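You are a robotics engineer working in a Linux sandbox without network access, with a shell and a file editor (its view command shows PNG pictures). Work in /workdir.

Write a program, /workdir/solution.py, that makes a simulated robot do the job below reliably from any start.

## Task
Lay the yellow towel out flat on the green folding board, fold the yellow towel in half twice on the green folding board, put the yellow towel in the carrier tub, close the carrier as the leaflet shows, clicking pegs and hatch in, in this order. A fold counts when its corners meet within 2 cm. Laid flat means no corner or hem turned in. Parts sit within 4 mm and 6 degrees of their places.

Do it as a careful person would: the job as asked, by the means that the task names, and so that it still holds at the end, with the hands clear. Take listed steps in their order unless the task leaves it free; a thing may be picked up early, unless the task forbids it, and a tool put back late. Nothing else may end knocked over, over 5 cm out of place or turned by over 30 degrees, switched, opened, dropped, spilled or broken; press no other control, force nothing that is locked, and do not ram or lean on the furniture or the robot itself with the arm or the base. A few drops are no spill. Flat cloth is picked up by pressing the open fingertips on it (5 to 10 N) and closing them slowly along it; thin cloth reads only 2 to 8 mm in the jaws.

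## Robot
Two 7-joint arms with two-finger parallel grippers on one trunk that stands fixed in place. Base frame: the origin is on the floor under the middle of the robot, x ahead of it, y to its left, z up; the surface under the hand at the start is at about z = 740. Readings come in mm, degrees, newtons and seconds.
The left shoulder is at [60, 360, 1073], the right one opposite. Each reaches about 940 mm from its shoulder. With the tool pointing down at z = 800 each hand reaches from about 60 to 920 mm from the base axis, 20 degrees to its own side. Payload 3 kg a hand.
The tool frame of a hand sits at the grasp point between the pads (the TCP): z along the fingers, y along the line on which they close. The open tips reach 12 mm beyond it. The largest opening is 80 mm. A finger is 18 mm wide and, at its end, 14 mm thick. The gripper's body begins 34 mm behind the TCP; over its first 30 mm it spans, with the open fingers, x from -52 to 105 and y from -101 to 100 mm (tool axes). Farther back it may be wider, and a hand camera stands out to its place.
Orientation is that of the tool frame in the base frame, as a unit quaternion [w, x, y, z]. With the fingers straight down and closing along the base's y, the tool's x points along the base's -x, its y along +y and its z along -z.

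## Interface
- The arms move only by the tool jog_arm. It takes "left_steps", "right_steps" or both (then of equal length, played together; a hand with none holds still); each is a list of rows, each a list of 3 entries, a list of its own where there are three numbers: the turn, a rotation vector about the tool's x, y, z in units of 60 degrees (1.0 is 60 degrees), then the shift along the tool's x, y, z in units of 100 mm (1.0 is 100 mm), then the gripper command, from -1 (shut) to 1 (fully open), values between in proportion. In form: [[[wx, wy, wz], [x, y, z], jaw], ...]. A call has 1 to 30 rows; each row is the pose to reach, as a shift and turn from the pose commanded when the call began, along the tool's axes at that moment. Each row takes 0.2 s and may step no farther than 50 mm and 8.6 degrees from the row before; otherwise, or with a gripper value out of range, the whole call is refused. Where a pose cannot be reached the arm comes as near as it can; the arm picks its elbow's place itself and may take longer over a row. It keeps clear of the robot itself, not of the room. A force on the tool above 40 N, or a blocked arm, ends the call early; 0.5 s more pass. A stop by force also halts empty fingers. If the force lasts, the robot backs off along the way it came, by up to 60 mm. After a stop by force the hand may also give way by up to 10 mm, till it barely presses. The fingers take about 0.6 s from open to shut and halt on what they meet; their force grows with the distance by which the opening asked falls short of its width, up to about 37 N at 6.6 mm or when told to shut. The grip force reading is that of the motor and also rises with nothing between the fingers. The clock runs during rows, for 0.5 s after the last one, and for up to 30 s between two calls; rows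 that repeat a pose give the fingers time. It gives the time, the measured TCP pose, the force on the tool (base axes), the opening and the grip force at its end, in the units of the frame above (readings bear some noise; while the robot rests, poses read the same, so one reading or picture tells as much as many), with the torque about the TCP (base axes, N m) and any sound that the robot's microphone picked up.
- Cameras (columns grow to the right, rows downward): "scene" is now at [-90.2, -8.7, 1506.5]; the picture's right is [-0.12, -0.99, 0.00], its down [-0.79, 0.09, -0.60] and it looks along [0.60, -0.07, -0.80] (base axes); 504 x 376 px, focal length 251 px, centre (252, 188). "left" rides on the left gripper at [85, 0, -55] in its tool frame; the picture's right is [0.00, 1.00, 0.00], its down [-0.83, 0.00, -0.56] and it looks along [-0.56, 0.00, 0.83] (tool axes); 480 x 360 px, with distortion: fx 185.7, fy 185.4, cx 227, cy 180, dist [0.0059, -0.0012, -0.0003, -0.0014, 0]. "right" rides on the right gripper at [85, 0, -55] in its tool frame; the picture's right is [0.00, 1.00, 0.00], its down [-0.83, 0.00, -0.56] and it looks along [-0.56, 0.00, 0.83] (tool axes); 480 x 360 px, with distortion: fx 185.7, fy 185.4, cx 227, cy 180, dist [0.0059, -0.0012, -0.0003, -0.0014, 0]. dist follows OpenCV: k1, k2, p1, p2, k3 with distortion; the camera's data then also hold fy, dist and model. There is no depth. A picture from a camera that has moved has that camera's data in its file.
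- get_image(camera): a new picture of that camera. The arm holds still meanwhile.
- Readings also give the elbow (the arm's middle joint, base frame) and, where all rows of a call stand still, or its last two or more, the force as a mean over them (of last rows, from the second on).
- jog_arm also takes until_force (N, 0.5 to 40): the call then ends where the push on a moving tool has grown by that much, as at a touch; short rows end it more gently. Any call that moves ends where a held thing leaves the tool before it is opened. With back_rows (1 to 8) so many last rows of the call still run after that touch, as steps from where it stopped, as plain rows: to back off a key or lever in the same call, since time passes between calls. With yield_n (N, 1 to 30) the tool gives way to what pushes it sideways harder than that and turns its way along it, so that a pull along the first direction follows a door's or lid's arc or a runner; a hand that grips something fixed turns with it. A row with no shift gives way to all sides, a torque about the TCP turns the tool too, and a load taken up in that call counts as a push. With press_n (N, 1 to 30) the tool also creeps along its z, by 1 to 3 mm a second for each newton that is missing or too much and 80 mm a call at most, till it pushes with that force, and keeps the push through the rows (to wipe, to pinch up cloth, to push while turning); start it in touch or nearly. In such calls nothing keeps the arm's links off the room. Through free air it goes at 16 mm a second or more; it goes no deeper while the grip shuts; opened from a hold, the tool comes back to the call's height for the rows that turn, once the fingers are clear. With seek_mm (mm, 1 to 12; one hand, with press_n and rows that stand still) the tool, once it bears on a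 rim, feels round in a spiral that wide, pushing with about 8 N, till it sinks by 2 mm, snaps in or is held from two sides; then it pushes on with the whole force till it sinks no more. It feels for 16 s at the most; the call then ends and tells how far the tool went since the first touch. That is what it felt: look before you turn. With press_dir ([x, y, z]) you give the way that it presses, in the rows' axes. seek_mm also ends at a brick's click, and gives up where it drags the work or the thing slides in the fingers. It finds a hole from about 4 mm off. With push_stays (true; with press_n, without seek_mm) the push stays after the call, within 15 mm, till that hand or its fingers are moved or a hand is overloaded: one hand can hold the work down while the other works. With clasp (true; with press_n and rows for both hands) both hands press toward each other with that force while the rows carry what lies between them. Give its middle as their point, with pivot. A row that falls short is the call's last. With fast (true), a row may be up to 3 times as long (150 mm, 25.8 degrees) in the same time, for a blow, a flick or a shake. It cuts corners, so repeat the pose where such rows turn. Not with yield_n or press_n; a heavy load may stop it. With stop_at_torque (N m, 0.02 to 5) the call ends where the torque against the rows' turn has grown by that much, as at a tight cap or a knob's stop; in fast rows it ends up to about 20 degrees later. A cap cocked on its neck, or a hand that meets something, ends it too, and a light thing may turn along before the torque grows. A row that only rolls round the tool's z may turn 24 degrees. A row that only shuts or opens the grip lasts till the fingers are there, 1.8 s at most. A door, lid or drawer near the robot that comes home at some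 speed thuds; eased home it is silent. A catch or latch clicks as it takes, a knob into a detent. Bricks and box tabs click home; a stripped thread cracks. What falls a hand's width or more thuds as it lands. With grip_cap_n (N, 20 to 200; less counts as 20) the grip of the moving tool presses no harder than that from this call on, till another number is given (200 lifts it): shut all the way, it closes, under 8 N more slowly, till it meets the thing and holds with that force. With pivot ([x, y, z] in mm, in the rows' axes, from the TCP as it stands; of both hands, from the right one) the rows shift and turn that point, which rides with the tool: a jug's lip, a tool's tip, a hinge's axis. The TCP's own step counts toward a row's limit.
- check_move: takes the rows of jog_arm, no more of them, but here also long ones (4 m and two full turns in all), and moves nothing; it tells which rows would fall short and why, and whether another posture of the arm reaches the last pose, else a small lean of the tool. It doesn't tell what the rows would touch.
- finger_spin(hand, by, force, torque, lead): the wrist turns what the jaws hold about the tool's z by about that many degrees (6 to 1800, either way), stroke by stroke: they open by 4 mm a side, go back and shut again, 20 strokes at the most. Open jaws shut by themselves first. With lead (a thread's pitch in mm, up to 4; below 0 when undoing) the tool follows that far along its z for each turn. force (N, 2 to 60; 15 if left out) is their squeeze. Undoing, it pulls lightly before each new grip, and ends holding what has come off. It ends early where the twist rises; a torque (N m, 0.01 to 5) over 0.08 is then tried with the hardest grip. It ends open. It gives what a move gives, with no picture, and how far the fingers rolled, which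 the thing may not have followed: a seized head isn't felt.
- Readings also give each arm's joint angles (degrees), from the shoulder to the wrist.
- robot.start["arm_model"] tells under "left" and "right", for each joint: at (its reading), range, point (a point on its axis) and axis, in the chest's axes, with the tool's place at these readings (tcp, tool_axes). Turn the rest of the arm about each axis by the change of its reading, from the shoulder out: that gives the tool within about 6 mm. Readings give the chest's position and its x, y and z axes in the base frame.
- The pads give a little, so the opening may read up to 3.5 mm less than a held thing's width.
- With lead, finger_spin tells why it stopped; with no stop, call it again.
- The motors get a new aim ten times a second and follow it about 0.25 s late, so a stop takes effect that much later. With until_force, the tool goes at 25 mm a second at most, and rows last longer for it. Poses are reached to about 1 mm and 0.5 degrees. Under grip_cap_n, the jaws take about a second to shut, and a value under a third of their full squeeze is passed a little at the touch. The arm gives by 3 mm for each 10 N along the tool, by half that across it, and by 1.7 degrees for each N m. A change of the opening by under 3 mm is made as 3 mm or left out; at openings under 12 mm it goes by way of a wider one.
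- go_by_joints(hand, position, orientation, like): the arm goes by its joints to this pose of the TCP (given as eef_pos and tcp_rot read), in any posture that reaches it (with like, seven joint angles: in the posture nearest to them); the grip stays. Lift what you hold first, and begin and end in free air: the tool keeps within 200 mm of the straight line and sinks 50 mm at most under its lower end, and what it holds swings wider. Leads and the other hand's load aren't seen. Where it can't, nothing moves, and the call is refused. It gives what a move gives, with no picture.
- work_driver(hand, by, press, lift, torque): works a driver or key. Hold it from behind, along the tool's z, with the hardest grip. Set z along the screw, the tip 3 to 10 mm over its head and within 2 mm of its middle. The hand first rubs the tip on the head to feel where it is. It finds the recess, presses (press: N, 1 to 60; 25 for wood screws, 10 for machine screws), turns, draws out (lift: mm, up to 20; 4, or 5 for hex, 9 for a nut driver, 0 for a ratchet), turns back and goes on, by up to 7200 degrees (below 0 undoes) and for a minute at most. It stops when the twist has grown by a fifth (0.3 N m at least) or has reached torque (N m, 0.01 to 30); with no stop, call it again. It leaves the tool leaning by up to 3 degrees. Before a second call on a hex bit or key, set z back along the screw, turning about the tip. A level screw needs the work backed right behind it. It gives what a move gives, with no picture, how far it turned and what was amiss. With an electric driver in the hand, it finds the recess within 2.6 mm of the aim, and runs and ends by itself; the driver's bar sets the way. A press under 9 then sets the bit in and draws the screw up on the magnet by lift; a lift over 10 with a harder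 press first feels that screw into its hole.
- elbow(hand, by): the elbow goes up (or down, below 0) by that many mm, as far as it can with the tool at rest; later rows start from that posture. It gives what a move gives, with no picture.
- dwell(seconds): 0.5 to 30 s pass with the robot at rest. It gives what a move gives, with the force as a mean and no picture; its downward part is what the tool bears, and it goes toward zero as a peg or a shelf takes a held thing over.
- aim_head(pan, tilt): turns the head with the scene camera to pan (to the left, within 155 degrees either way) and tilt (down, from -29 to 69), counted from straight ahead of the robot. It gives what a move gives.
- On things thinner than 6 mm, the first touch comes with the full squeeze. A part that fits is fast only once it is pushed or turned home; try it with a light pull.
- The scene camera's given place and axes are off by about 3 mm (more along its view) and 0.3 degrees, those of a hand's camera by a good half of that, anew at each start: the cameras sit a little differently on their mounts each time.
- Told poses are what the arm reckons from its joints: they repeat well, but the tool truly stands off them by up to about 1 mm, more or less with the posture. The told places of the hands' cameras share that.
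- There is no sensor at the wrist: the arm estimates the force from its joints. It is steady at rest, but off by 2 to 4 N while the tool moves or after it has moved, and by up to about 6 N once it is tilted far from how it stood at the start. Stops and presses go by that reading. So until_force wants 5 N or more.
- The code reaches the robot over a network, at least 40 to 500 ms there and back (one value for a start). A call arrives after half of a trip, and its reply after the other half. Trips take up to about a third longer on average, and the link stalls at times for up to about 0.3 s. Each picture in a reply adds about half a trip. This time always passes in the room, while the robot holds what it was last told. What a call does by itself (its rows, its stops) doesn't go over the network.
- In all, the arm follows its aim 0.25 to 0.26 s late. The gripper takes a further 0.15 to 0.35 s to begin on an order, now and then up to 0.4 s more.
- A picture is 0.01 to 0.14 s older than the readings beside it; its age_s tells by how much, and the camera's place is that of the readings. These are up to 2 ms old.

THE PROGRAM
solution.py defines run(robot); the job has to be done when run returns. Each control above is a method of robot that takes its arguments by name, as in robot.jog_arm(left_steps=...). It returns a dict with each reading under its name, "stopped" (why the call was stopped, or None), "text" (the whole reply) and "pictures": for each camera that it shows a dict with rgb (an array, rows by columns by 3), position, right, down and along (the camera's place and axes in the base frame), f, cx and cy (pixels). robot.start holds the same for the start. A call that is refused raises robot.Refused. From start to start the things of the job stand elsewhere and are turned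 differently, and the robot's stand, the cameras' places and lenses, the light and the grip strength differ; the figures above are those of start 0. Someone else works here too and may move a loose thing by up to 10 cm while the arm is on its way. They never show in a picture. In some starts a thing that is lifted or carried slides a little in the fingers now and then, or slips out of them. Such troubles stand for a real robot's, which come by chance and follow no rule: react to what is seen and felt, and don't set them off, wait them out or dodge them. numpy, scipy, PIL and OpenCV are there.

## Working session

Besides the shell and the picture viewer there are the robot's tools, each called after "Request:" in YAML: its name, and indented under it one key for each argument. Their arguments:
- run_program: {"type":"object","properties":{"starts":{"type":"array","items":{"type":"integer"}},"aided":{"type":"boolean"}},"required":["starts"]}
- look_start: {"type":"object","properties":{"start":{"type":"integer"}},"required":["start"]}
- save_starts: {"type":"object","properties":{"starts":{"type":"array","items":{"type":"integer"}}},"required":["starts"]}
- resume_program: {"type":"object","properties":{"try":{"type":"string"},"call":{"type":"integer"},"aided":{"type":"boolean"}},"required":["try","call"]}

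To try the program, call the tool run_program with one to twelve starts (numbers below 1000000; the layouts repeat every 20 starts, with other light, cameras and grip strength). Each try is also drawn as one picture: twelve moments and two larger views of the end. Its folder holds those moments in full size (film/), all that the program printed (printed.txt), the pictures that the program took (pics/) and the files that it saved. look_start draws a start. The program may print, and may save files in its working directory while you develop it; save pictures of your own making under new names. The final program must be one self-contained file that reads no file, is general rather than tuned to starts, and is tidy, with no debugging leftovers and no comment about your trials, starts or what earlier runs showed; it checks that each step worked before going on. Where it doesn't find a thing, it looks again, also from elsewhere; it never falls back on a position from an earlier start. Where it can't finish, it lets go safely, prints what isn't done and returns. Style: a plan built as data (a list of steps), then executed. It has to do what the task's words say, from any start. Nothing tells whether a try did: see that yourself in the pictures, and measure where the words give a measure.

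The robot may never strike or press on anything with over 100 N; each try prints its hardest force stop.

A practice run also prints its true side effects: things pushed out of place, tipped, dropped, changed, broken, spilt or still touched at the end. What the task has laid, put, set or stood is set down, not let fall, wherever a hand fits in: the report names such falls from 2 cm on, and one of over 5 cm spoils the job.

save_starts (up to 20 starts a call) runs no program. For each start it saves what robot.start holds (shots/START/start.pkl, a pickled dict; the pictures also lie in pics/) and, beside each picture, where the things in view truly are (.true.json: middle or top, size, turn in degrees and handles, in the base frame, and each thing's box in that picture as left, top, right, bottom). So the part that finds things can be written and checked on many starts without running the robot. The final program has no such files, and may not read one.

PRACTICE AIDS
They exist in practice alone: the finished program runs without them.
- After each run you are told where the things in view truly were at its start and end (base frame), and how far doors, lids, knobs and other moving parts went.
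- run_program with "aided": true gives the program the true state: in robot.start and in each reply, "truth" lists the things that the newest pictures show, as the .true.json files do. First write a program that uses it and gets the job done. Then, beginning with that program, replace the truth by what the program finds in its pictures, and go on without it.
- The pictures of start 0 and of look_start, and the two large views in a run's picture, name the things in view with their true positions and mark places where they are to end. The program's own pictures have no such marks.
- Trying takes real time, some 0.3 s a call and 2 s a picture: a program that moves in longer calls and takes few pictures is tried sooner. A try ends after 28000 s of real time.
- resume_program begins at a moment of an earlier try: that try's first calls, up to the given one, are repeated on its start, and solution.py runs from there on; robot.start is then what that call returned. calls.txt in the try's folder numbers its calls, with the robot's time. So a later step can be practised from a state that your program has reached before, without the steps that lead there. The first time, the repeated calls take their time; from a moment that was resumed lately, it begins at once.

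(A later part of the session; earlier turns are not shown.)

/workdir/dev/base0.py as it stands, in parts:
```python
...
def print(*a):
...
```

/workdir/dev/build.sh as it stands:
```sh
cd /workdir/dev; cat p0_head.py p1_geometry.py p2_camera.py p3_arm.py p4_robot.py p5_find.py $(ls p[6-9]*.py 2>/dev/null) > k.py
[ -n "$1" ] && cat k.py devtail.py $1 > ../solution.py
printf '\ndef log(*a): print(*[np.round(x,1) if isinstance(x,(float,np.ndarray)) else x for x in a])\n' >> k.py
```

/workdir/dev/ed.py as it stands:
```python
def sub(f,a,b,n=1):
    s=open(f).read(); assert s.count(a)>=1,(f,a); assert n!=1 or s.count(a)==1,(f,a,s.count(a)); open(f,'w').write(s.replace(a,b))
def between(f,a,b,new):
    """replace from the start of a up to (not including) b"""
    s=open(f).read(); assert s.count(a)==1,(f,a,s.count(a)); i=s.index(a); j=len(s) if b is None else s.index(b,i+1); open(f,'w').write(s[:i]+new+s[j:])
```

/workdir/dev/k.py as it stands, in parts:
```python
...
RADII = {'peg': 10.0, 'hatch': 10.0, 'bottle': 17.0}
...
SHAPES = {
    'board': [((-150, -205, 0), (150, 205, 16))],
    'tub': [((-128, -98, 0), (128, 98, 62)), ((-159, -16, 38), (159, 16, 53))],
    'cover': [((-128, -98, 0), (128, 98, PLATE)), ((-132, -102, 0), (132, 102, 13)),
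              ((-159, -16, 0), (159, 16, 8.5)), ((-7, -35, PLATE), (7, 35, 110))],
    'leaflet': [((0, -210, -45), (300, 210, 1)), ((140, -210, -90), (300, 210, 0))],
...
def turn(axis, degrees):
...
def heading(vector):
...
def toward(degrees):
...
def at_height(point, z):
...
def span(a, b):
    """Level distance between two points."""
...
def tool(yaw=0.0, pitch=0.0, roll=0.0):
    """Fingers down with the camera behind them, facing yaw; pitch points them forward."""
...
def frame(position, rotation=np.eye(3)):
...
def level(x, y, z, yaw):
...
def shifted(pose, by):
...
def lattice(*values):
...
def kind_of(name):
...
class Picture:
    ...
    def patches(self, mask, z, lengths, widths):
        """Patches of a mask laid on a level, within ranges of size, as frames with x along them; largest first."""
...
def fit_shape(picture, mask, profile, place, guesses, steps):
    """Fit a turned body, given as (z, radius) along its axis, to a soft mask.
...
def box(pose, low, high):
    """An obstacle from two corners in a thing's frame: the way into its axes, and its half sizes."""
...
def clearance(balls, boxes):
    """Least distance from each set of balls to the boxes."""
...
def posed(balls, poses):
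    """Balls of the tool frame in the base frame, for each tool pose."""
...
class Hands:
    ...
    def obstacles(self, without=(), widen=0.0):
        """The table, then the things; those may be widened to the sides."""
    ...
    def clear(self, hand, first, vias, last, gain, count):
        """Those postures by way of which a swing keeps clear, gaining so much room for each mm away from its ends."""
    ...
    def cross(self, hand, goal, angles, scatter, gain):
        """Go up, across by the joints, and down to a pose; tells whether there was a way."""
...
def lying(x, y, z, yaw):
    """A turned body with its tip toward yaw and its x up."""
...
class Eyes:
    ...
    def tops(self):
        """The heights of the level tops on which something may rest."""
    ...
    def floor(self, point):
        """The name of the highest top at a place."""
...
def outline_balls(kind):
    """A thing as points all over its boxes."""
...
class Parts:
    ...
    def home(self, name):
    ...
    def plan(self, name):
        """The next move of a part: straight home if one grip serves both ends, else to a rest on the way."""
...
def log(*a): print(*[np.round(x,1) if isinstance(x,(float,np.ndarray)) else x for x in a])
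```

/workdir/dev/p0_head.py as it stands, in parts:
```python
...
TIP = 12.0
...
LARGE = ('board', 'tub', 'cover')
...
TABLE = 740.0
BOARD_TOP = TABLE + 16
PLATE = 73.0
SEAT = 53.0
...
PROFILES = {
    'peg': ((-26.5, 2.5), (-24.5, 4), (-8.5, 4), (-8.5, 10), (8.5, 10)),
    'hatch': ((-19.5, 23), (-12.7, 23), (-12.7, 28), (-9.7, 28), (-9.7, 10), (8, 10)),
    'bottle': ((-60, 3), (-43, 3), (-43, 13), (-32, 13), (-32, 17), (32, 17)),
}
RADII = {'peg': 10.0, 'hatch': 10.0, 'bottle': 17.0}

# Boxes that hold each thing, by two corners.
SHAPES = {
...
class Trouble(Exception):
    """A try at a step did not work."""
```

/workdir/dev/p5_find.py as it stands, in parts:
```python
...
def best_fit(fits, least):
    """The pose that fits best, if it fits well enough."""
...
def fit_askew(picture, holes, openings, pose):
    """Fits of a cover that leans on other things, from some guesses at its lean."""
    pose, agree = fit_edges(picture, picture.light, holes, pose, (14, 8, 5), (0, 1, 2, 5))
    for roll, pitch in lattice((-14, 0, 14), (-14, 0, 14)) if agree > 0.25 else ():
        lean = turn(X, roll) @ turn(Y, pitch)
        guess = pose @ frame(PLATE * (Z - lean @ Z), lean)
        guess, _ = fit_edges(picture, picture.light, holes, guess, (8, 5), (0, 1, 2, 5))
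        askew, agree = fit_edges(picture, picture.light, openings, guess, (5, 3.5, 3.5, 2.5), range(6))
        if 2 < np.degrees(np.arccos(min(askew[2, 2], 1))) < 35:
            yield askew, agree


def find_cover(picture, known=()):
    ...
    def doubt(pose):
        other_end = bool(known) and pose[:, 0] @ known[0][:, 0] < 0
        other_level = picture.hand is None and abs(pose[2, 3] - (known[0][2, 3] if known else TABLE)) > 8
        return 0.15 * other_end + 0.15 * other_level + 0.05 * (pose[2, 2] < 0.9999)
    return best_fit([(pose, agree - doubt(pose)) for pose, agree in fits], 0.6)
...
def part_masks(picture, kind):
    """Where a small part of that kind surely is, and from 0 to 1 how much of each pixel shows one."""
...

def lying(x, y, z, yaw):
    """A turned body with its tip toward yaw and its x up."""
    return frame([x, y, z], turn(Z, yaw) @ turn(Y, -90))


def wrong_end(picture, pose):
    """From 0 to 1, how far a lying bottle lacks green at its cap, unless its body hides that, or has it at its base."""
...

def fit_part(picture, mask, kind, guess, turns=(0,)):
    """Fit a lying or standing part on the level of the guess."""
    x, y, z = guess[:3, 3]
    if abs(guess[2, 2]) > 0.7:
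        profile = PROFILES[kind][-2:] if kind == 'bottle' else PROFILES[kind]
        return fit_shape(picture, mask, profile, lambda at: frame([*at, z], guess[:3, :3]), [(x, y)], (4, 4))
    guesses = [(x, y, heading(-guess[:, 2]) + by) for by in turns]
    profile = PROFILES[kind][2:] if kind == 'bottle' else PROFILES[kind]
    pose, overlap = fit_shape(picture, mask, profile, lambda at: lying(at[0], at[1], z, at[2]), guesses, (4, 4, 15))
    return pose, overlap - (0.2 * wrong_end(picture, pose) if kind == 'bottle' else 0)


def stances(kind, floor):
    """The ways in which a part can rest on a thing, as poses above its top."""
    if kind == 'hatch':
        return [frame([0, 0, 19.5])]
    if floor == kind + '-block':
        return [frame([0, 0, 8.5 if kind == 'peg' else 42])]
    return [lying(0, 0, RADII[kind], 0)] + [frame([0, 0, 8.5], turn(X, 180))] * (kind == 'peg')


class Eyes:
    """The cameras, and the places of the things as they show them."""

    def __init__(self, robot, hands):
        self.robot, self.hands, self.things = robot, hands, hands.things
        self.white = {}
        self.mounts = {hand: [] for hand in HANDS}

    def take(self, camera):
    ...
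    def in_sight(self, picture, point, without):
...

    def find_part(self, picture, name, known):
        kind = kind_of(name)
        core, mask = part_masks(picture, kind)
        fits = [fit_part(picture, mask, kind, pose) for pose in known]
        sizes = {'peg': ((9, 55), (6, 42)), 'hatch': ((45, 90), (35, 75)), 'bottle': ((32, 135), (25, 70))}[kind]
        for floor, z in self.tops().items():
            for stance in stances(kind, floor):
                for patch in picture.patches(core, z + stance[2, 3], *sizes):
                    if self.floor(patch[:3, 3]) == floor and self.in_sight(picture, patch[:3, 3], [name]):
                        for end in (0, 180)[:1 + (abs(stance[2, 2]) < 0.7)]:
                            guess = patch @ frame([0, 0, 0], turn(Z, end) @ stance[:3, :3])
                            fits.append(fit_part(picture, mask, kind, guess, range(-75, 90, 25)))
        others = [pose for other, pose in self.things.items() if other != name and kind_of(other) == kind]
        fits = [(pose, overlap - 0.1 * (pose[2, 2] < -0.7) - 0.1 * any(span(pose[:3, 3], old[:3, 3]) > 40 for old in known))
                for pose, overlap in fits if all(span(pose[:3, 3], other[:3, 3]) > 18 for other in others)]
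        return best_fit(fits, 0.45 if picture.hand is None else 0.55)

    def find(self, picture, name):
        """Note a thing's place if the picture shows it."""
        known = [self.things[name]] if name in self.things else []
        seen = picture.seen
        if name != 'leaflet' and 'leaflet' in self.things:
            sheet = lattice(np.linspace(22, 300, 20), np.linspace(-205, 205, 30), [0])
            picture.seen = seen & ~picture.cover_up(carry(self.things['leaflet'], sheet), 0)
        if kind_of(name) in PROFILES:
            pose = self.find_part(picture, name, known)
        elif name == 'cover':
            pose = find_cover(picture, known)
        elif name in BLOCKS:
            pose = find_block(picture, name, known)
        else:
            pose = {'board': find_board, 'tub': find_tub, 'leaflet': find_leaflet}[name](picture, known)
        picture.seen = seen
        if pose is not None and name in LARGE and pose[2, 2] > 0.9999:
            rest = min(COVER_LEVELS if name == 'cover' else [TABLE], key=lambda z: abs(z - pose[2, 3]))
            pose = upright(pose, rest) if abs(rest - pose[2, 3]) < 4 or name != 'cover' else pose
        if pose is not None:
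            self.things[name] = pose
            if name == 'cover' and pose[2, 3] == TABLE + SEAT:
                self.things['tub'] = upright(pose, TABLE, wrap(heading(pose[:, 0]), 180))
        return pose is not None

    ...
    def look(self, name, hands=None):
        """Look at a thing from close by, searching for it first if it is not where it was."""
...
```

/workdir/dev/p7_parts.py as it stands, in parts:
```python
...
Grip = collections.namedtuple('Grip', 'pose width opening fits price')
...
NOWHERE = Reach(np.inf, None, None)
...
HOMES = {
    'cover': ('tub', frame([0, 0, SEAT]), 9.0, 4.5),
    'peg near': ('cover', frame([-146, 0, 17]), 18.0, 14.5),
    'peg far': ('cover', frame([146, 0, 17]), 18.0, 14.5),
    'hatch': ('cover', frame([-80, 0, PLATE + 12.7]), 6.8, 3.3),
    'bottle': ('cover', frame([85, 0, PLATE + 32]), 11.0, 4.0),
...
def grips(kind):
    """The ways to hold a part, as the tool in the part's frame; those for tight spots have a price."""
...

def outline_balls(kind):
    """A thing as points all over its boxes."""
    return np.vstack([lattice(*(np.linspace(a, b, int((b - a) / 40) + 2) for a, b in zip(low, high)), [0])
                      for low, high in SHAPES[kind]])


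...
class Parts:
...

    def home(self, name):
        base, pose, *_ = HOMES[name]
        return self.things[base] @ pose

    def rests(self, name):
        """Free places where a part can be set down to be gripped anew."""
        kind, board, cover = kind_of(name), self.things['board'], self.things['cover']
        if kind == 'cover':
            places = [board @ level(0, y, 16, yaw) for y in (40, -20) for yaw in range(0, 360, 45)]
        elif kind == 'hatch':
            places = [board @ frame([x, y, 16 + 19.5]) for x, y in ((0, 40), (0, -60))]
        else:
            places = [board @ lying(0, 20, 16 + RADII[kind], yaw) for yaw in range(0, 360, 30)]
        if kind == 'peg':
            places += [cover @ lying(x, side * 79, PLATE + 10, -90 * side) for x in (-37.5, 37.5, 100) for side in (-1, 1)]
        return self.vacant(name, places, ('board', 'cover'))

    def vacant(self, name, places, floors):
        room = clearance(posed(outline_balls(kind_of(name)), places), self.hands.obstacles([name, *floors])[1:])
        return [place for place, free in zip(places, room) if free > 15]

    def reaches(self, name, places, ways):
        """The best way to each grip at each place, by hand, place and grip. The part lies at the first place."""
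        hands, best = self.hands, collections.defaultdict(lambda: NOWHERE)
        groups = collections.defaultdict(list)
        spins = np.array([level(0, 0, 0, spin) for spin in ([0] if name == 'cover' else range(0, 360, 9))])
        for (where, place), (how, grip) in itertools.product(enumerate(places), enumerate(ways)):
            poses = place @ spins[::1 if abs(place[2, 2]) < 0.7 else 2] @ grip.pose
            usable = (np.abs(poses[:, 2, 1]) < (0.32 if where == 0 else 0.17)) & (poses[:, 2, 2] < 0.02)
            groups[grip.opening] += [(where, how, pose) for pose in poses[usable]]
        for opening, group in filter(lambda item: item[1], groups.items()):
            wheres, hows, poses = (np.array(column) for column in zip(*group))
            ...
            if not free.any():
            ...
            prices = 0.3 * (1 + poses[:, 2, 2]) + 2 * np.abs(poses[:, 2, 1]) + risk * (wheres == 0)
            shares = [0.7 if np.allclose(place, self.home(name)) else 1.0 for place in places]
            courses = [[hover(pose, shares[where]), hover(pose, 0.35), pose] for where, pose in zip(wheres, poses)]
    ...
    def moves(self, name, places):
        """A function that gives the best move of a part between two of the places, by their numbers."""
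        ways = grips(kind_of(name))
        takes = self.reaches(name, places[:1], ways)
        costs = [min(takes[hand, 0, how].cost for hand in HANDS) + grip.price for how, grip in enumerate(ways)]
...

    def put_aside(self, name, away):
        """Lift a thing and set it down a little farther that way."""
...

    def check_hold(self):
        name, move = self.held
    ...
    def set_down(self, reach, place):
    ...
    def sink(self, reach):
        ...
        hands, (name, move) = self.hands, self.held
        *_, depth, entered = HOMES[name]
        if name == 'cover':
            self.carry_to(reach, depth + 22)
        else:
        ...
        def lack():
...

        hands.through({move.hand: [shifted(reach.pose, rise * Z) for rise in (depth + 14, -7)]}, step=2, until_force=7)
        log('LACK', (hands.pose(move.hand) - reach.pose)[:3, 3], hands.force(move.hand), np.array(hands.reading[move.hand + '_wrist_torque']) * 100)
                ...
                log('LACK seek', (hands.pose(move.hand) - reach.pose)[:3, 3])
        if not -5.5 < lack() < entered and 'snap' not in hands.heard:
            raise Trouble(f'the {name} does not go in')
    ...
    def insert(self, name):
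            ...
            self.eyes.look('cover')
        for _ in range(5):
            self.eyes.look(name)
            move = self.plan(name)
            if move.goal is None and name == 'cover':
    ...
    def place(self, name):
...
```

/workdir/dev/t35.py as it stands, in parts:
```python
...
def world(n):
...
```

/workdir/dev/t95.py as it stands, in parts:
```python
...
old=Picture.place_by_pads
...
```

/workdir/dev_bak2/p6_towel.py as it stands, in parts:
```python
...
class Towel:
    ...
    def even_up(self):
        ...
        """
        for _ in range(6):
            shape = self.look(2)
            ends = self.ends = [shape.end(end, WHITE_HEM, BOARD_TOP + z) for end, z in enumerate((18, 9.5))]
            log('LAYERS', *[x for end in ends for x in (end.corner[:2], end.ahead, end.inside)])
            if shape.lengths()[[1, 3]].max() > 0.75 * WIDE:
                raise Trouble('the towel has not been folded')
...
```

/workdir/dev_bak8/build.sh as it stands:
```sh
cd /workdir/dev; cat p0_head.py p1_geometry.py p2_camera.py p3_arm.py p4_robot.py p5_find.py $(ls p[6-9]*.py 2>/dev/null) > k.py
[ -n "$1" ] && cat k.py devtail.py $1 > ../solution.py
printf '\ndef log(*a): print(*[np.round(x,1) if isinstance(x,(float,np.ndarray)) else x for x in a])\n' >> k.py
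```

View /workdir/v/a.png

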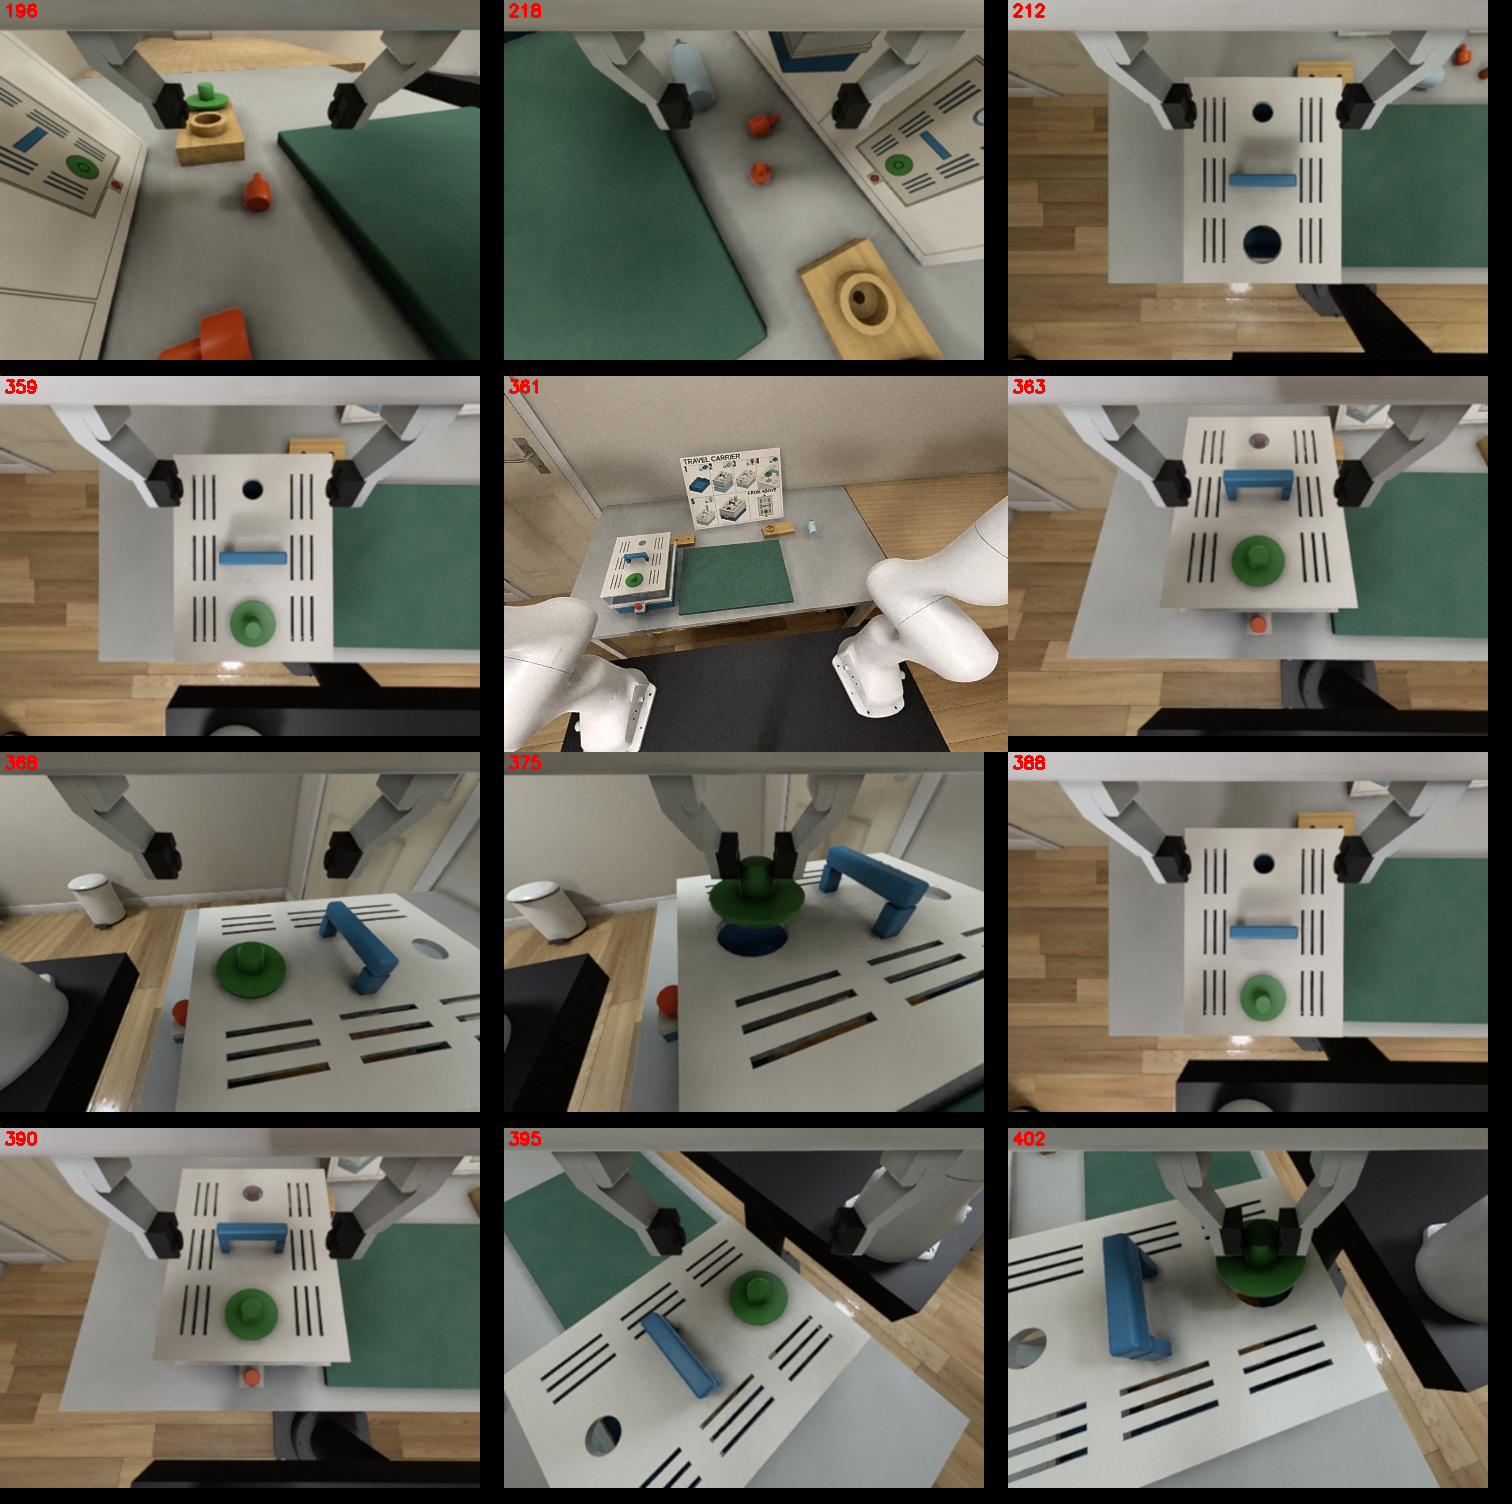

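```bash
cd /workdir/dev; cat t80.py; ls t8*.py t9*.py
```

```text
import sys, glob; sys.path.insert(0,'/workdir/dev')
from t51 import *
def world(run, upto):
    T={}
    for f in sorted(glob.glob(f'/workdir/runs/{run}/shot*.pkl')):
        if int(f[-7:-4])>upto: break
        s=ds.shot(f)
        for t in s['truth'] or []:
            if 'centre' in t and 'top' not in t: T[t['name']]=t
    R=FakeRobot(); H=Hands(R); E=Eyes(R,H); H.reading=dict(s['reading'])
    for n,s2,pic,E2 in replay(run):
        for name in ['leaflet',*BLOCKS,'board','hatch','bottle']: E2.find(pic,name)
        if n>12: break
    H.things.update(E2.things)
    c=T['carrier cover']; H.things['cover']=level(*c['centre'][:2],TABLE+SEAT,c['yaw']+90); H.things['tub']=level(*c['centre'][:2],TABLE,c['yaw']+90)
    return H,E,Parts(H,E),T
if __name__=='__main__':
    H,E,P,T=world('061_start152',264)
    print({k:v[:3,3].round() for k,v in H.things.items()})
    H.things['peg near']=lying(557.5,299.5,876,90)
    m=P.plan('peg near'); print(m.take.angles.round(), m.put.angles.round())
    h=m.hand; H.load[h]=posed(outline_balls('peg'), [np.linalg.inv(m.grip.pose)])[0]; del H.things['peg near']; H.grip[h]=0
    p=shifted(m.take.pose,45*Z); a=H.arms[h].refine(p[None],m.take.angles[None])[0][0]
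    g=shifted(m.put.pose,40*Z); b=H.arms[h].refine(g[None],m.put.angles[None])[0][0]
    for pose,ang in ((p,a),(g,b)):
        print(H.room(h,ang[None],0)); print([(round(pr),w[-1][:3,3].round().tolist(),x.round().tolist()) for pr,w,x in H.rises(h,pose,ang)])
t8.py
t80.py
t81.py
t82.py
t83.py
t84.py
t85.py
t86.py
t87.py
t88.py
t89.py
t9.py
t90.py
t91.py
t92.py
t93.py
t94.py
t95.py
t96.py
```

```bash
cd /workdir/dev; head -30 t86.py; head -30 t88.py; grep -l "plan(" t*.py; ls ../shots | tr '\n' ' '
```

```text
import sys; sys.path.insert(0,'/workdir/dev')
from t81 import *
import vt
ims=[]
for o,sh in data('tub'):
    if o['run'] not in ('061_start124','060_start106','060_start105','061_start139'): continue
    R=FakeRobot(); H=Hands(R); E=Eyes(R,H)
    s=ds.shot(f"/workdir/runs/{o['run']}/shot{o['n']:03d}.pkl"); R.cur=s; H.reading=s['reading']; pic=E.take(s['cam'])
    st=np.arange(110,-110,-0.5); g=sh.centre+st[:,None,None]*sh.ahead+st[None,:,None]*sh.left
    im=np.nan_to_num(np.dstack([pic.sample(pic.rgb[...,i].astype(np.float32),g) for i in range(3)]))
    im=(im*255/np.percentile(im,99.5)).clip(0,255).astype(np.uint8).copy()
    px=lambda p:(int(round((110-(p-sh.centre)@sh.left)*2)),int(round((110-(p-sh.centre)@sh.ahead)*2)))
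    for p in sh.rim: cv2.circle(im,px(p),0,(255,0,0),-1)
    for c,col in zip(o['C'],((255,0,0),(0,0,255),(0,255,255),(255,0,255))):
        q=sh.eye+(c-sh.eye)*(sh.centre[2]-sh.eye[2])/(c[2]-sh.eye[2]); cv2.circle(im,px(q),3,col,1)
    cv2.putText(im,o['run'],(4,16),0,0.55,(255,0,0),2); ims.append(im)
vt.save('a',ims,4)
from t80 import *
H,E,P,T=world('062_start157',251)
print({k:v[:3,3].round() for k,v in H.things.items()})
H.things['peg near']=lying(546,407,876,-90)
m=P.plan('peg near'); print(m.take.angles.round(), m.put.angles.round(), m.grip.pose.round(2))
h=m.hand; H.load[h]=posed(outline_balls('peg'), [np.linalg.inv(m.grip.pose)])[0]; del H.things['peg near']; H.grip[h]=0
g=shifted(m.put.pose,40*Z); b=H.arms[h].refine(g[None],m.put.angles[None])[0][0]
print(g.round(2), b.round(), H.room(h,b[None],0))
for pr,w,x in H.rises(h,g,b):
    print(round(pr), w[-1][:3,3].round(), x.round(), 'tips', [ (p@np.linalg.inv(m.grip.pose)@[0,0,-26.5,1])[[0,2]].round().astype(int).tolist() for p in w])
t10.py
t11.py
t30.py
t31.py
t36.py
t61.py
t65.py
t71.py
t80.py
t87.py
t88.py
t89.py
t90.py
0 1 10 11 12 13 14 15 16 17 18 19 2 3 4 5 6 7 8 9 
```

```bash
cd /workdir/dev; cat t71.py | head -60; cat t65.py | head -50
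```

```text
from t35 import *
import k, sys; k.log=lambda *a:None
for n in (0,8):
    H,E,P=world(n); H.things['cover']=P.home('cover'); name='peg near'
    for leg in range(3):
        m=P.plan(name)
        if m.goal is None: break
        H.things[name]=m.goal
    del H.things[name]
    A=H.arms[m.hand]; H.grip[m.hand]=0; hand=m.hand
    H.load[m.hand]=posed(outline_balls('peg'),[np.linalg.inv(m.grip.pose)])[0]
    pose=shifted(m.put.pose,40*Z); q0=A.refine(pose[None],m.put.angles[None])[0][0]
    out=unit(at_height(pose[:3,3]-A.points[0],0)); hinge=np.cross(out,Z)
    print(n,pose[:3,3].round(),q0.round())
    for tilt,drift,start in ((0,0,0),(0.2,0,0),(-0.2,0,0),(0,1,34),(0,1.5,34),(0.2,1,34),(0,1,17),(0,2,34)):
        q=q0[None]; row=[]
        for lift in np.arange(17,160,17.):
            ab=frame(pose[:3,3]+lift*Z+drift*max(lift-start,0)*out, turn(hinge,tilt*lift)@pose[:3,:3])
            q,(s,)=A.refine(ab[None],q,6); row.append('%.1f/%d'%(s,H.room(hand,q,0)[0]))
        print('  ',tilt,drift,start,*row,q[0].round().astype(int))
from t35 import *
import k, sys, time; k.log=lambda *a:None
def put(H,hand,q):
    T=H.arms[hand].forward(q[None])[0][0]; x,y,z,w=Rotation.from_matrix(T[:3,:3]).as_quat()
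    H.reading=dict(H.reading,**{hand+'_eef_pos':T[:3,3],hand+'_tcp_rot':[w,x,y,z],hand+'_joint angles':q})
def go(H,hand,goal,q):
    t=time.time()
    for gain in (0.25,0.1,0):
      for sc in (0,15,25,35):
        r=H.route(hand,goal,q,sc,gain)
        if r:
            A=H.arms[hand]; path=np.linspace(r[1],r[3],100); room=H.room(hand,path,H.grip[hand]); pl=A.forward(path)[0][:,:3,3]; d=np.linalg.norm(pl-pl[-1],axis=1)
            return 'g%.2f sc%d leave %d via %s arrive %d room %s %.1fs'%(gain,sc,r[0][-1][2,3],pl[0].round().astype(int).tolist(),r[2][0][2,3],[int(room[d>=x].min()) if (d>=x).any() else 0 for x in (0,15,40,80)],time.time()-t)
    return 'FAIL %.1fs'%(time.time()-t)
for n in map(int,sys.argv[1:]):
    H,E,P=world(n); H.things['cover']=P.home('cover'); name='peg near'
    for leg in range(3):
        m=P.plan(name)
        if m.goal is None: break
        H.things[name]=m.goal
    del H.things[name]
    A=H.arms[m.hand]; q=m.take.angles[None]; q,_=A.refine(shifted(m.take.pose,45*Z)[None],q); put(H,m.hand,q[0]); H.grip[m.hand]=0
    H.load[m.hand]=posed(outline_balls('peg'),[np.linalg.inv(m.grip.pose)])[0]
    goal=shifted(m.put.pose,40*Z); qg=A.refine(goal[None],m.put.angles[None])[0][0]
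    print(n,m.hand,'%.1f'%m.put.cost,qg.round().astype(int).tolist(),'in:',go(H,m.hand,goal,qg))
    H.load[m.hand]=NO_LOAD; H.things[name]=P.home(name); put(H,m.hand,m.put.angles); H.grip[m.hand]=80
    hand,pose,ang=H.viewpoint(H.things['cover'][:3,3]+73*Z,230,[m.hand],without=['cover'])
    print('      out:',go(H,m.hand,pose,ang),'| park:',go(H,m.hand,H.rest_pose(m.hand),A.solve([H.rest_pose(m.hand)])[0][0]))
```

```bash
cd /workdir/dev; cat t35.py | head -40
```

```text
"""offline worlds with a leaflet for all layouts"""
import glob, pickle, json; from k import *; import k, ds; from t10 import world as w0; from t7 import tpose
def world(n):
    H,E,P=w0(n)
    if 'leaflet' not in H.things:
        for r in sorted(glob.glob('/workdir/runs/0[13]*_start*')):
            if int(r.split('start')[1])%20==n:
                for f in sorted(glob.glob(r+'/shot*.pkl'))[:1]:
                    s=ds.shot(f)
                    if s['cam']=='scene':
                        pose=find_leaflet(Picture(s['pic']))
                        if pose is not None: H.things['leaflet']=pose; return H,E,P
    return H,E,P
if __name__=='__main__':
    for n in range(20):
        H,E,P=world(n); t=H.things['tub'][:2,3]; print(n,t,*[(k_[:3]+k_[4:7],(v[:2,3]-t).round().astype(int).tolist()) for k_,v in H.things.items() if k_!='tub'])
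```

```bash
cd /workdir/dev; cat > t97.py <<'EOF'
"""feasibility of plans for dropped parts"""
from t35 import *
import sys, time; k.log=lambda *a:None
kind,stance,where,count=sys.argv[1],sys.argv[2],sys.argv[3],int(sys.argv[4])
for a in sys.argv[5:]: exec(a,k.__dict__)
rng=np.random.default_rng(0); res=[]; t0=time.time()
name={'peg':'peg near'}.get(kind,kind)
for i in range(count):
    n=i%20; H,E,P=world(n); H.things['cover']=P.home('cover')
    if kind!='peg':
        for p in ('peg near','peg far'): H.things[p]=P.home(p)
    if kind=='bottle': H.things['hatch']=P.home('hatch')
    o=H.things.pop(name)[:3,3]
    for _ in range(300):
        c={'start':o,'carrier':H.things['cover'][:3,3],'board':H.things['board'][:3,3]}[where]; sd={'start':35,'carrier':120,'board':120}[where]
        pt=at_height(c+rng.normal(0,sd,3),0); fl=E.floor(pt); z=E.tops()[fl]
        if 'block' in fl or pt[0]<H.things['tub'][0,3]-175: continue
        pose={'lying':lying(pt[0],pt[1],z+RADII[kind],rng.uniform(0,360)),'head':frame(pt+(z+8.5)*Z,turn(X,180)),'up':frame(pt+(z+19.5)*Z)}[stance]
        if clearance(posed(outline_balls(kind),[shifted(pose,0.5*Z)]),H.obstacles())[0]>0: break
    H.things[name]=pose; legs=0; ok=False; cost=0
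    try:
        for legs in range(1,6):
            m=P.plan(name)
            if m.goal is None: ok=True; break
            H.things[name]=m.goal
    except Trouble: pass
    res.append((ok,legs))
    if not ok:
        near={nm:round(clearance(posed(outline_balls(kind),[pose]),[box(p,*c) for c in SHAPES[kind_of(nm)]])[0]) for nm,p in H.things.items() if nm!=name}
        print(i,n,fl,pose[:3,3].round(),round(heading(-pose[:,2])),'leg',legs,{a:b for a,b in near.items() if b<70})
res=np.array(res); print(kind,stance,where,'ok',res[:,0].mean(),'legs',np.bincount(res[res[:,0]>0,1]),'time',round(time.time()-t0))
EOF
(python3 t97.py peg head start 20 > /tmp/o1 &  python3 t97.py peg lying start 40 > /tmp/o2; wait); cat /tmp/o1 /tmp/o2
```

```text
0 0 table [650. 315. 748.] 90 leg 1 {'tub': 39, 'cover': 43, 'peg-block': 42}
1 1 table [828. 151. 748.] 90 leg 1 {'peg-block': 55, 'leaflet': 46}
2 2 table [839. 284. 748.] 90 leg 1 {'peg-block': 16, 'peg far': 23, 'leaflet': 13}
3 3 table [659. 250. 748.] 90 leg 1 {'tub': 4, 'cover': 18}
4 4 table [800.  40. 748.] 90 leg 1 {'peg-block': 69, 'leaflet': 15, 'peg far': 48}
5 5 table [826. 463. 748.] 90 leg 1 {'tub': 64}
6 6 table [760. 181. 748.] 90 leg 1 {'tub': 52, 'cover': 59, 'peg-block': 8, 'leaflet': 64}
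7 7 table [800. 181. 748.] 90 leg 1 {'leaflet': 27, 'bottle': 55}
8 8 table [763. 327. 748.] 90 leg 1 {}
9 9 table [674. -14. 748.] 90 leg 1 {'leaflet': 45, 'bottle': 59, 'peg far': 51}
10 10 table [770.  35. 748.] 90 leg 1 {'leaflet': 6}
11 11 table [666. 107. 748.] 90 leg 1 {'board': 18, 'peg-block': 46, 'peg far': 52}
12 12 table [846.  87. 748.] 90 leg 1 {'leaflet': 28, 'bottle': 46}
13 13 table [639.  54. 748.] 90 leg 1 {'board': 45, 'leaflet': 65}
14 14 table [757.  66. 748.] 90 leg 1 {'board': 59, 'leaflet': 63, 'bottle': 31, 'peg far': 67}
15 15 table [685. 260. 748.] 90 leg 1 {}
16 16 table [727. -44. 748.] 90 leg 1 {'leaflet': 21, 'bottle': 64, 'peg far': 44}
17 17 table [643. -55. 748.] 90 leg 1 {'board': 63, 'peg far': 31}
18 18 table [656. 160. 748.] 90 leg 1 {'board': 20, 'peg-block': 43, 'bottle': 54}
19 19 table [774.  83. 748.] 90 leg 1 {'peg-block': 20, 'leaflet': 44}
peg head start ok 0.0 legs [] time 68
6 6 table [760. 181. 750.] -171 leg 1 {'tub': 47, 'cover': 56, 'peg-block': 7, 'leaflet': 65}
38 18 table [661. 105. 750.] -154 leg 1 {'board': 9, 'bottle': 12}
peg lying start ok 0.95 legs [ 0  0 38] time 243
```

```bash
cd /workdir/dev; cat > /tmp/e.py <<'EOF'
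from ed import *
sub('p5_find.py','''def lying(x, y, z, yaw):
    """A turned body with its tip toward yaw and its x up."""
    return frame([x, y, z], turn(Z, yaw) @ turn(Y, -90))
''','''def lying(x, y, z, yaw, tilt=90):
    """A turned body, tilted from upright with its tip toward yaw."""
    return frame([x, y, z], turn(Z, yaw) @ turn(Y, -tilt))


def tilt_of(pose):
    return np.degrees(np.arccos(np.clip(pose[2, 2], -1, 1)))


def touching(kind, tilt):
    """A part at that tilt, with its lowest point on a top."""
    return lying(0, 0, (np.array(PROFILES[kind]) @ toward(180 - tilt)[:2]).max(), 0, tilt)
''')
sub('p5_find.py',"if 2 < np.degrees(np.arccos(min(askew[2, 2], 1))) < 35:","if 2 < tilt_of(askew) < 35:")
sub('p5_find.py',"0.05 * (pose[2, 2] < 0.9999)","0.05 * (tilt_of(pose) > 1)")
sub('p5_find.py',"name in LARGE and pose[2, 2] > 0.9999:","name in LARGE and tilt_of(pose) < 1:")
between('p5_find.py','def fit_part(','class Eyes:','''def fit_part(picture, mask, kind, guess, turns=(0,)):
    """Fit a part on the level and at the tilt of the guess."""
    (x, y, z), tilt = guess[:3, 3], tilt_of(guess)
    if abs(guess[2, 2]) > 0.9:
        profile = PROFILES[kind][-2:] if kind == 'bottle' else PROFILES[kind]
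        return fit_shape(picture, mask, profile, lambda at: frame([*at, z], guess[:3, :3]), [(x, y)], (4, 4))
    guesses = [(x, y, heading(-guess[:, 2]) + by) for by in turns]
    profile = PROFILES[kind][2:] if kind == 'bottle' else PROFILES[kind]
    pose, overlap = fit_shape(picture, mask, profile, lambda at: lying(*at[:2], z, at[2], tilt), guesses, (4, 4, 15))
    return pose, overlap - (0.2 * wrong_end(picture, pose) if kind == 'bottle' else 0)


def stances(kind, floor):
    """The ways in which a part can rest on a thing, as poses above its top."""
    if floor == kind + '-block':
        return [frame([0, 0, 8.5 if kind == 'peg' else 42])]
    return [touching(kind, tilt) for tilt in {'peg': (90, 180), 'hatch': (0, 135.5), 'bottle': (90,)}[kind]]


''')
between('p5_find.py','    def find_part(','    def find(','''    def home(self, name):
        base, pose, *_ = HOMES[name]
        return self.things[base] @ pose

    def find_part(self, picture, name, known):
        kind = kind_of(name)
        core, mask = part_masks(picture, kind)
        fits = [fit_part(picture, mask, kind, pose) for pose in known]
        sizes = {'peg': ((9, 55), (6, 42)), 'hatch': ((45, 90), (30, 75)), 'bottle': ((32, 135), (25, 70))}[kind]
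        for floor, z in self.tops().items():
            for stance in stances(kind, floor):
                for patch in picture.patches(core, z + stance[2, 3], *sizes):
                    if self.floor(patch[:3, 3]) == floor and self.in_sight(picture, patch[:3, 3], [name]):
                        for end in (0, 180)[:1 + (abs(stance[2, 2]) < 0.9)]:
                            guess = patch @ frame([0, 0, 0], turn(Z, end) @ stance[:3, :3])
                            fits.append(fit_part(picture, mask, kind, guess, range(-75, 105, 25)))
        if self.tops().get('cover') == TABLE + SEAT + PLATE:
            pose, overlap = fit_part(picture, mask, kind, self.home(name))
            if span(pose[:3, 3], self.home(name)[:3, 3]) < 4:
                fits.append((pose, overlap + 0.05))
        others = [pose for other, pose in self.things.items() if other != name and kind_of(other) == kind]

        def doubt(pose):
            return 0.06 * (tilt_of(pose) > OVERTURNED) + 0.1 * any(span(pose[:3, 3], old[:3, 3]) > 40 for old in known)
        fits = [(pose, overlap - doubt(pose)) for pose, overlap in fits
                if all(span(pose[:3, 3], other[:3, 3]) > 18 for other in others)]
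        return best_fit(fits, 0.45 if picture.hand is None else 0.55)

''')
sub('p0_head.py',"RADII = {'peg': 10.0, 'hatch': 10.0, 'bottle': 17.0}\n","RADII = {'peg': 10.0, 'hatch': 10.0, 'bottle': 17.0}\nOVERTURNED = 130.0\n")
sub('p7_parts.py','''    def home(self, name):
        base, pose, *_ = HOMES[name]
        return self.things[base] @ pose

''','')
s=open('p7_parts.py').read().replace('self.home(','self.eyes.home('); open('p7_parts.py','w').write(s)
sub('p7_parts.py','''def outline_balls(kind):''','''def head_grips(kind):
    """The ways to hold an overturned peg by its head, or an overturned hatch across its flange."""
    leans = [sign * lean for lean in range(100, 180, 15) for sign in (-1, 1)]
    if kind == 'hatch':
        return [Grip(frame([0, 0, -11.2], tool(0, lean)), 56, opening, False, 0) for lean in leans for opening in (78, 68)]
    return [Grip(frame([0, 0, 5.5 - np.abs(toward(lean)) @ [TIP, 9, 0]], tool(0, lean)), 20, opening, False, 0)
            for lean in leans for opening in (40, 29)]


def outline_balls(kind):''')
sub('p7_parts.py',"        ways = grips(kind_of(name))\n","        ways = (head_grips if tilt_of(places[0]) > OVERTURNED else grips)(kind_of(name))\n")
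sub('p7_parts.py',"poses = place @ spins[::1 if abs(place[2, 2]) < 0.7 else 2] @ grip.pose","poses = place @ spins[::1 if abs(place[2, 2]) < 0.9 else 2] @ grip.pose")
between('p7_parts.py','    def put_aside(','    def check_hold(','''    def transfer(self, name, places):
        """Lift a thing and set it down at the best of some places."""
        move = self.moves(name, [self.things[name], *places])
        best = min((move(0, end + 1) for end in range(len(places))), key=lambda option: option.cost, default=NOWHERE)
        log('TRANSFER', name, best.cost, *([best.hand, best.goal[:3, 3], tilt_of(best.goal), best.take.pose[:3, 2] * 10, best.put.pose[:3, 2] * 10] if np.isfinite(best.cost) else []))
        if not np.isfinite(best.cost):
            raise Trouble(f'there is no room to move the {name}')
        self.take(name, best)
        self.set_down(best.put, best.goal)
        self.missed[name].clear()

    def put_aside(self, name, away):
        places = [shifted(self.things[name], far * away + aside * np.cross(Z, away))
                  for far, aside in lattice((45, 70), (0, -30, 30))]
        self.transfer(name, self.vacant(name, places, ()))

    def tip_over(self, name):
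        """Set an overturned part down on the board, tilted so far back that it sinks onto its side or its foot."""
        tilts = {'peg': (105, 120), 'hatch': (50, 70)}[kind_of(name)]
        places = [self.things['board'] @ level(0, 20, 16, yaw) @ touching(kind_of(name), tilt)
                  for yaw, tilt in lattice(range(0, 360, 45), tilts)]
        self.transfer(name, self.vacant(name, places, ['board']))
        self.things[name] = frame(at_height(self.things[name][:3, 3], BOARD_TOP)) @ stances(kind_of(name), 'board')[0]

''')
sub('p7_parts.py','''        for _ in range(5):
            self.eyes.look(name)
''','''        for _ in range(6):
            if tilt_of(self.eyes.look(name)) > OVERTURNED:
                self.tip_over(name)
                continue
''')
sub('p7_parts.py',"for rise in (depth + 14, -7)]}","for rise in (depth + 14, -4 - slack)]}")
sub('p7_parts.py',"if not -5.5 < lack() < entered and","if not -2.5 - slack < lack() < entered and")
sub('p7_parts.py',"        *_, depth, entered = HOMES[name]\n","        *_, depth, entered = HOMES[name]\n        slack = 9 if name == 'bottle' else 3\n")
EOF
PYTHONPATH=. python3 /tmp/e.py; sh build.sh; python3 - <<'EOF'
s=open('t97.py').read()
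s=s.replace("P.home(","E.home(").replace("'up':frame(pt+(z+19.5)*Z)}","'up':frame(pt+(z+19.5)*Z),'tilt':level(pt[0],pt[1],z,rng.uniform(0,360))@touching(kind,135.5)}")
s=s.replace("            m=P.plan(name)\n","            if tilt_of(H.things[name])>OVERTURNED:\n                P.take=lambda n,b: info.append((round(b.cost,1),b.hand[0],round(tilt_of(b.goal)),round(180-tilt_of(b.take.pose)),round(180-tilt_of(b.put.pose)))); P.set_down=lambda *a:None; P.tip_over(name); ok=True; break\n            m=P.plan(name)\n")
s=s.replace("res=[];","res=[]; info=[];")+"print(info)\n"
s=s.replace("if clearance(posed(outline_balls(kind),[shifted(pose,0.5*Z)]),H.obstacles())[0]>0: break","if clearance(posed(outline_balls(kind),[shifted(pose,(9 if stance=='tilt' else 0.5)*Z)]),H.obstacles())[0]>0: break")
open('t97.py','w').write(s)
EOF
(python3 t97.py peg head start 40 > /tmp/o1 2>&1 &  python3 t97.py hatch tilt start 20 > /tmp/o2 2>&1; python3 t97.py hatch tilt carrier 20 >> /tmp/o2 2>&1; wait); cat /tmp/o1 /tmp/o2
```

```text
5 5 table [833. 439. 748.] 90 leg 1 {'tub': 69, 'peg-block': 67}
15 15 table [600. 193. 748.] 90 leg 1 {'tub': 14, 'cover': 24, 'peg-block': 20}
22 2 table [788. 374. 748.] 90 leg 1 {'tub': 41, 'cover': 47, 'peg-block': 1}
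25 5 table [829. 445. 748.] 90 leg 1 {'tub': 65}
26 6 table [701. 183. 748.] 90 leg 1 {'tub': 15, 'cover': 25, 'peg-block': 10}
31 11 table [710. 140. 748.] 90 leg 1 {'board': 62, 'peg-block': 13, 'leaflet': 36}
35 15 table [617. 181. 748.] 90 leg 1 {'tub': 27, 'cover': 33, 'peg-block': 8}
peg head start ok 0.825 legs [ 0 33] time 163
[(np.float64(0.2), 'l', 120, 20, 40), (np.float64(0.4), 'l', 120, 20, 40), (np.float64(0.8), 'l', 120, 20, 40), (np.float64(0.3), 'l', 120, 20, 40), (np.float64(0.3), 'l', 120, 20, 40), (np.float64(0.4), 'l', 120, 20, 40), (np.float64(0.3), 'l', 120, 35, 25), (np.float64(0.2), 'l', 120, 20, 40), (np.float64(2.8), 'r', 120, 20, 40), (np.float64(0.3), 'r', 120, 20, 40), (np.float64(0.3), 'l', 120, 20, 40), (np.float64(1.3), 'r', 120, 35, 25), (np.float64(0.5), 'l', 120, 35, 25), (np.float64(2.2), 'l', 120, 20, 40), (np.float64(0.3), 'r', 120, 20, 40), (np.float64(0.9), 'l', 120, 20, 40), (np.float64(3.0), 'l', 120, 20, 40), (np.float64(0.2), 'r', 120, 35, 25), (np.float64(0.2), 'l', 120, 20, 40), (np.float64(0.6), 'l', 120, 35, 25), (np.float64(0.3), 'l', 120, 20, 40), (np.float64(0.3), 'l', 120, 20, 40), (np.float64(0.2), 'l', 120, 35, 25), (np.float64(0.2), 'l', 120, 20, 40), (np.float64(0.2), 'r', 120, 20, 40), (np.float64(0.3), 'r', 120, 35, 25), (np.float64(0.6), 'l', 120, 20, 40), (np.float64(0.3), 'l', 120, 20, 40), (np.float64(0.3), 'l', 120, 20, 40), (np.float64(0.3), 'r', 120, 20, 40), (np.float64(1.2), 'l', 120, 50, 10), (np.float64(0.2), 'l', 120, 20, 40), (np.float64(0.3), 'l', 120, 20, 40)]
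1 1 table [ 776. -324.  753.] -139 leg 1 {'bottle-block': -4, 'leaflet': 19, 'bottle': 36}
2 2 table [ 724. -154.  753.] -125 leg 1 {'board': 30, 'bottle-block': 16}
3 3 table [ 662. -393.  753.] 2 leg 1 {'bottle-block': 1}
4 4 table [ 832. -348.  753.] -30 leg 1 {'bottle-block': 28, 'leaflet': 34}
6 6 table [ 796. -368.  753.] -59 leg 1 {'bottle-block': -4}
7 7 table [ 757. -149.  753.] -56 leg 1 {'bottle-block': -6}
9 9 table [ 597. -344.  753.] -63 leg 1 {'bottle-block': 6}
13 13 table [ 668. -296.  753.] -149 leg 1 {'bottle-block': -3, 'bottle': 15}
15 15 table [ 597. -337.  753.] -149 leg 1 {'board': 11, 'bottle-block': -8}
18 18 table [ 789. -238.  753.] -169 leg 1 {'bottle-block': 1}
19 19 table [ 776. -303.  753.] 27 leg 1 {'bottle-block': -7, 'leaflet': 13, 'bottle': 40}
hatch tilt start ok 0.45 legs [0 9] time 68
[(np.float64(0.3), 'r', 70, 20, 45), (np.float64(1.6), 'r', 70, 20, 45), (np.float64(1.8), 'l', 70, 22, 45), (np.float64(0.5), 'r', 70, 20, 45), (np.float64(2.5), 'r', 70, 9, 60), (np.float64(0.9), 'r', 70, 22, 45), (np.float64(1.8), 'r', 70, 5, 60), (np.float64(0.4), 'r', 70, 21, 45), (np.float64(1.8), 'r', 70, 5, 60)]
0 0 table [491. 484. 753.] -23 leg 1 {'tub': 22, 'cover': 34}
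12 12 table [567. 568. 753.] 38 leg 1 {'tub': 64, 'cover': 62}
13 13 cover [454. 410. 879.] 180 leg 1 {'tub': 64, 'cover': 0}
hatch tilt carrier ok 0.85 legs [ 0 17] time 78
[(np.float64(1.3), 'l', 70, 22, 45), (np.float64(0.5), 'l', 70, 36, 30), (np.float64(3.1), 'l', 70, 36, 30), (np.float64(0.3), 'l', 70, 20, 45), (np.float64(0.2), 'l', 70, 35, 30), (np.float64(0.3), 'l', 70, 35, 30), (np.float64(1.5), 'l', 70, 22, 45), (np.float64(0.3), 'l', 70, 35, 30), (np.float64(2.2), 'l', 70, 36, 30), (np.float64(0.6), 'l', 70, 20, 45), (np.float64(1.7), 'r', 70, 35, 30), (np.float64(0.6), 'l', 70, 36, 30), (np.float64(0.2), 'l', 70, 35, 30), (np.float64(2.8), 'r', 70, 14, 60), (np.float64(1.3), 'l', 70, 36, 30), (np.float64(1.3), 'l', 70, 36, 30), (np.float64(0.2), 'l', 70, 35, 30)]
```

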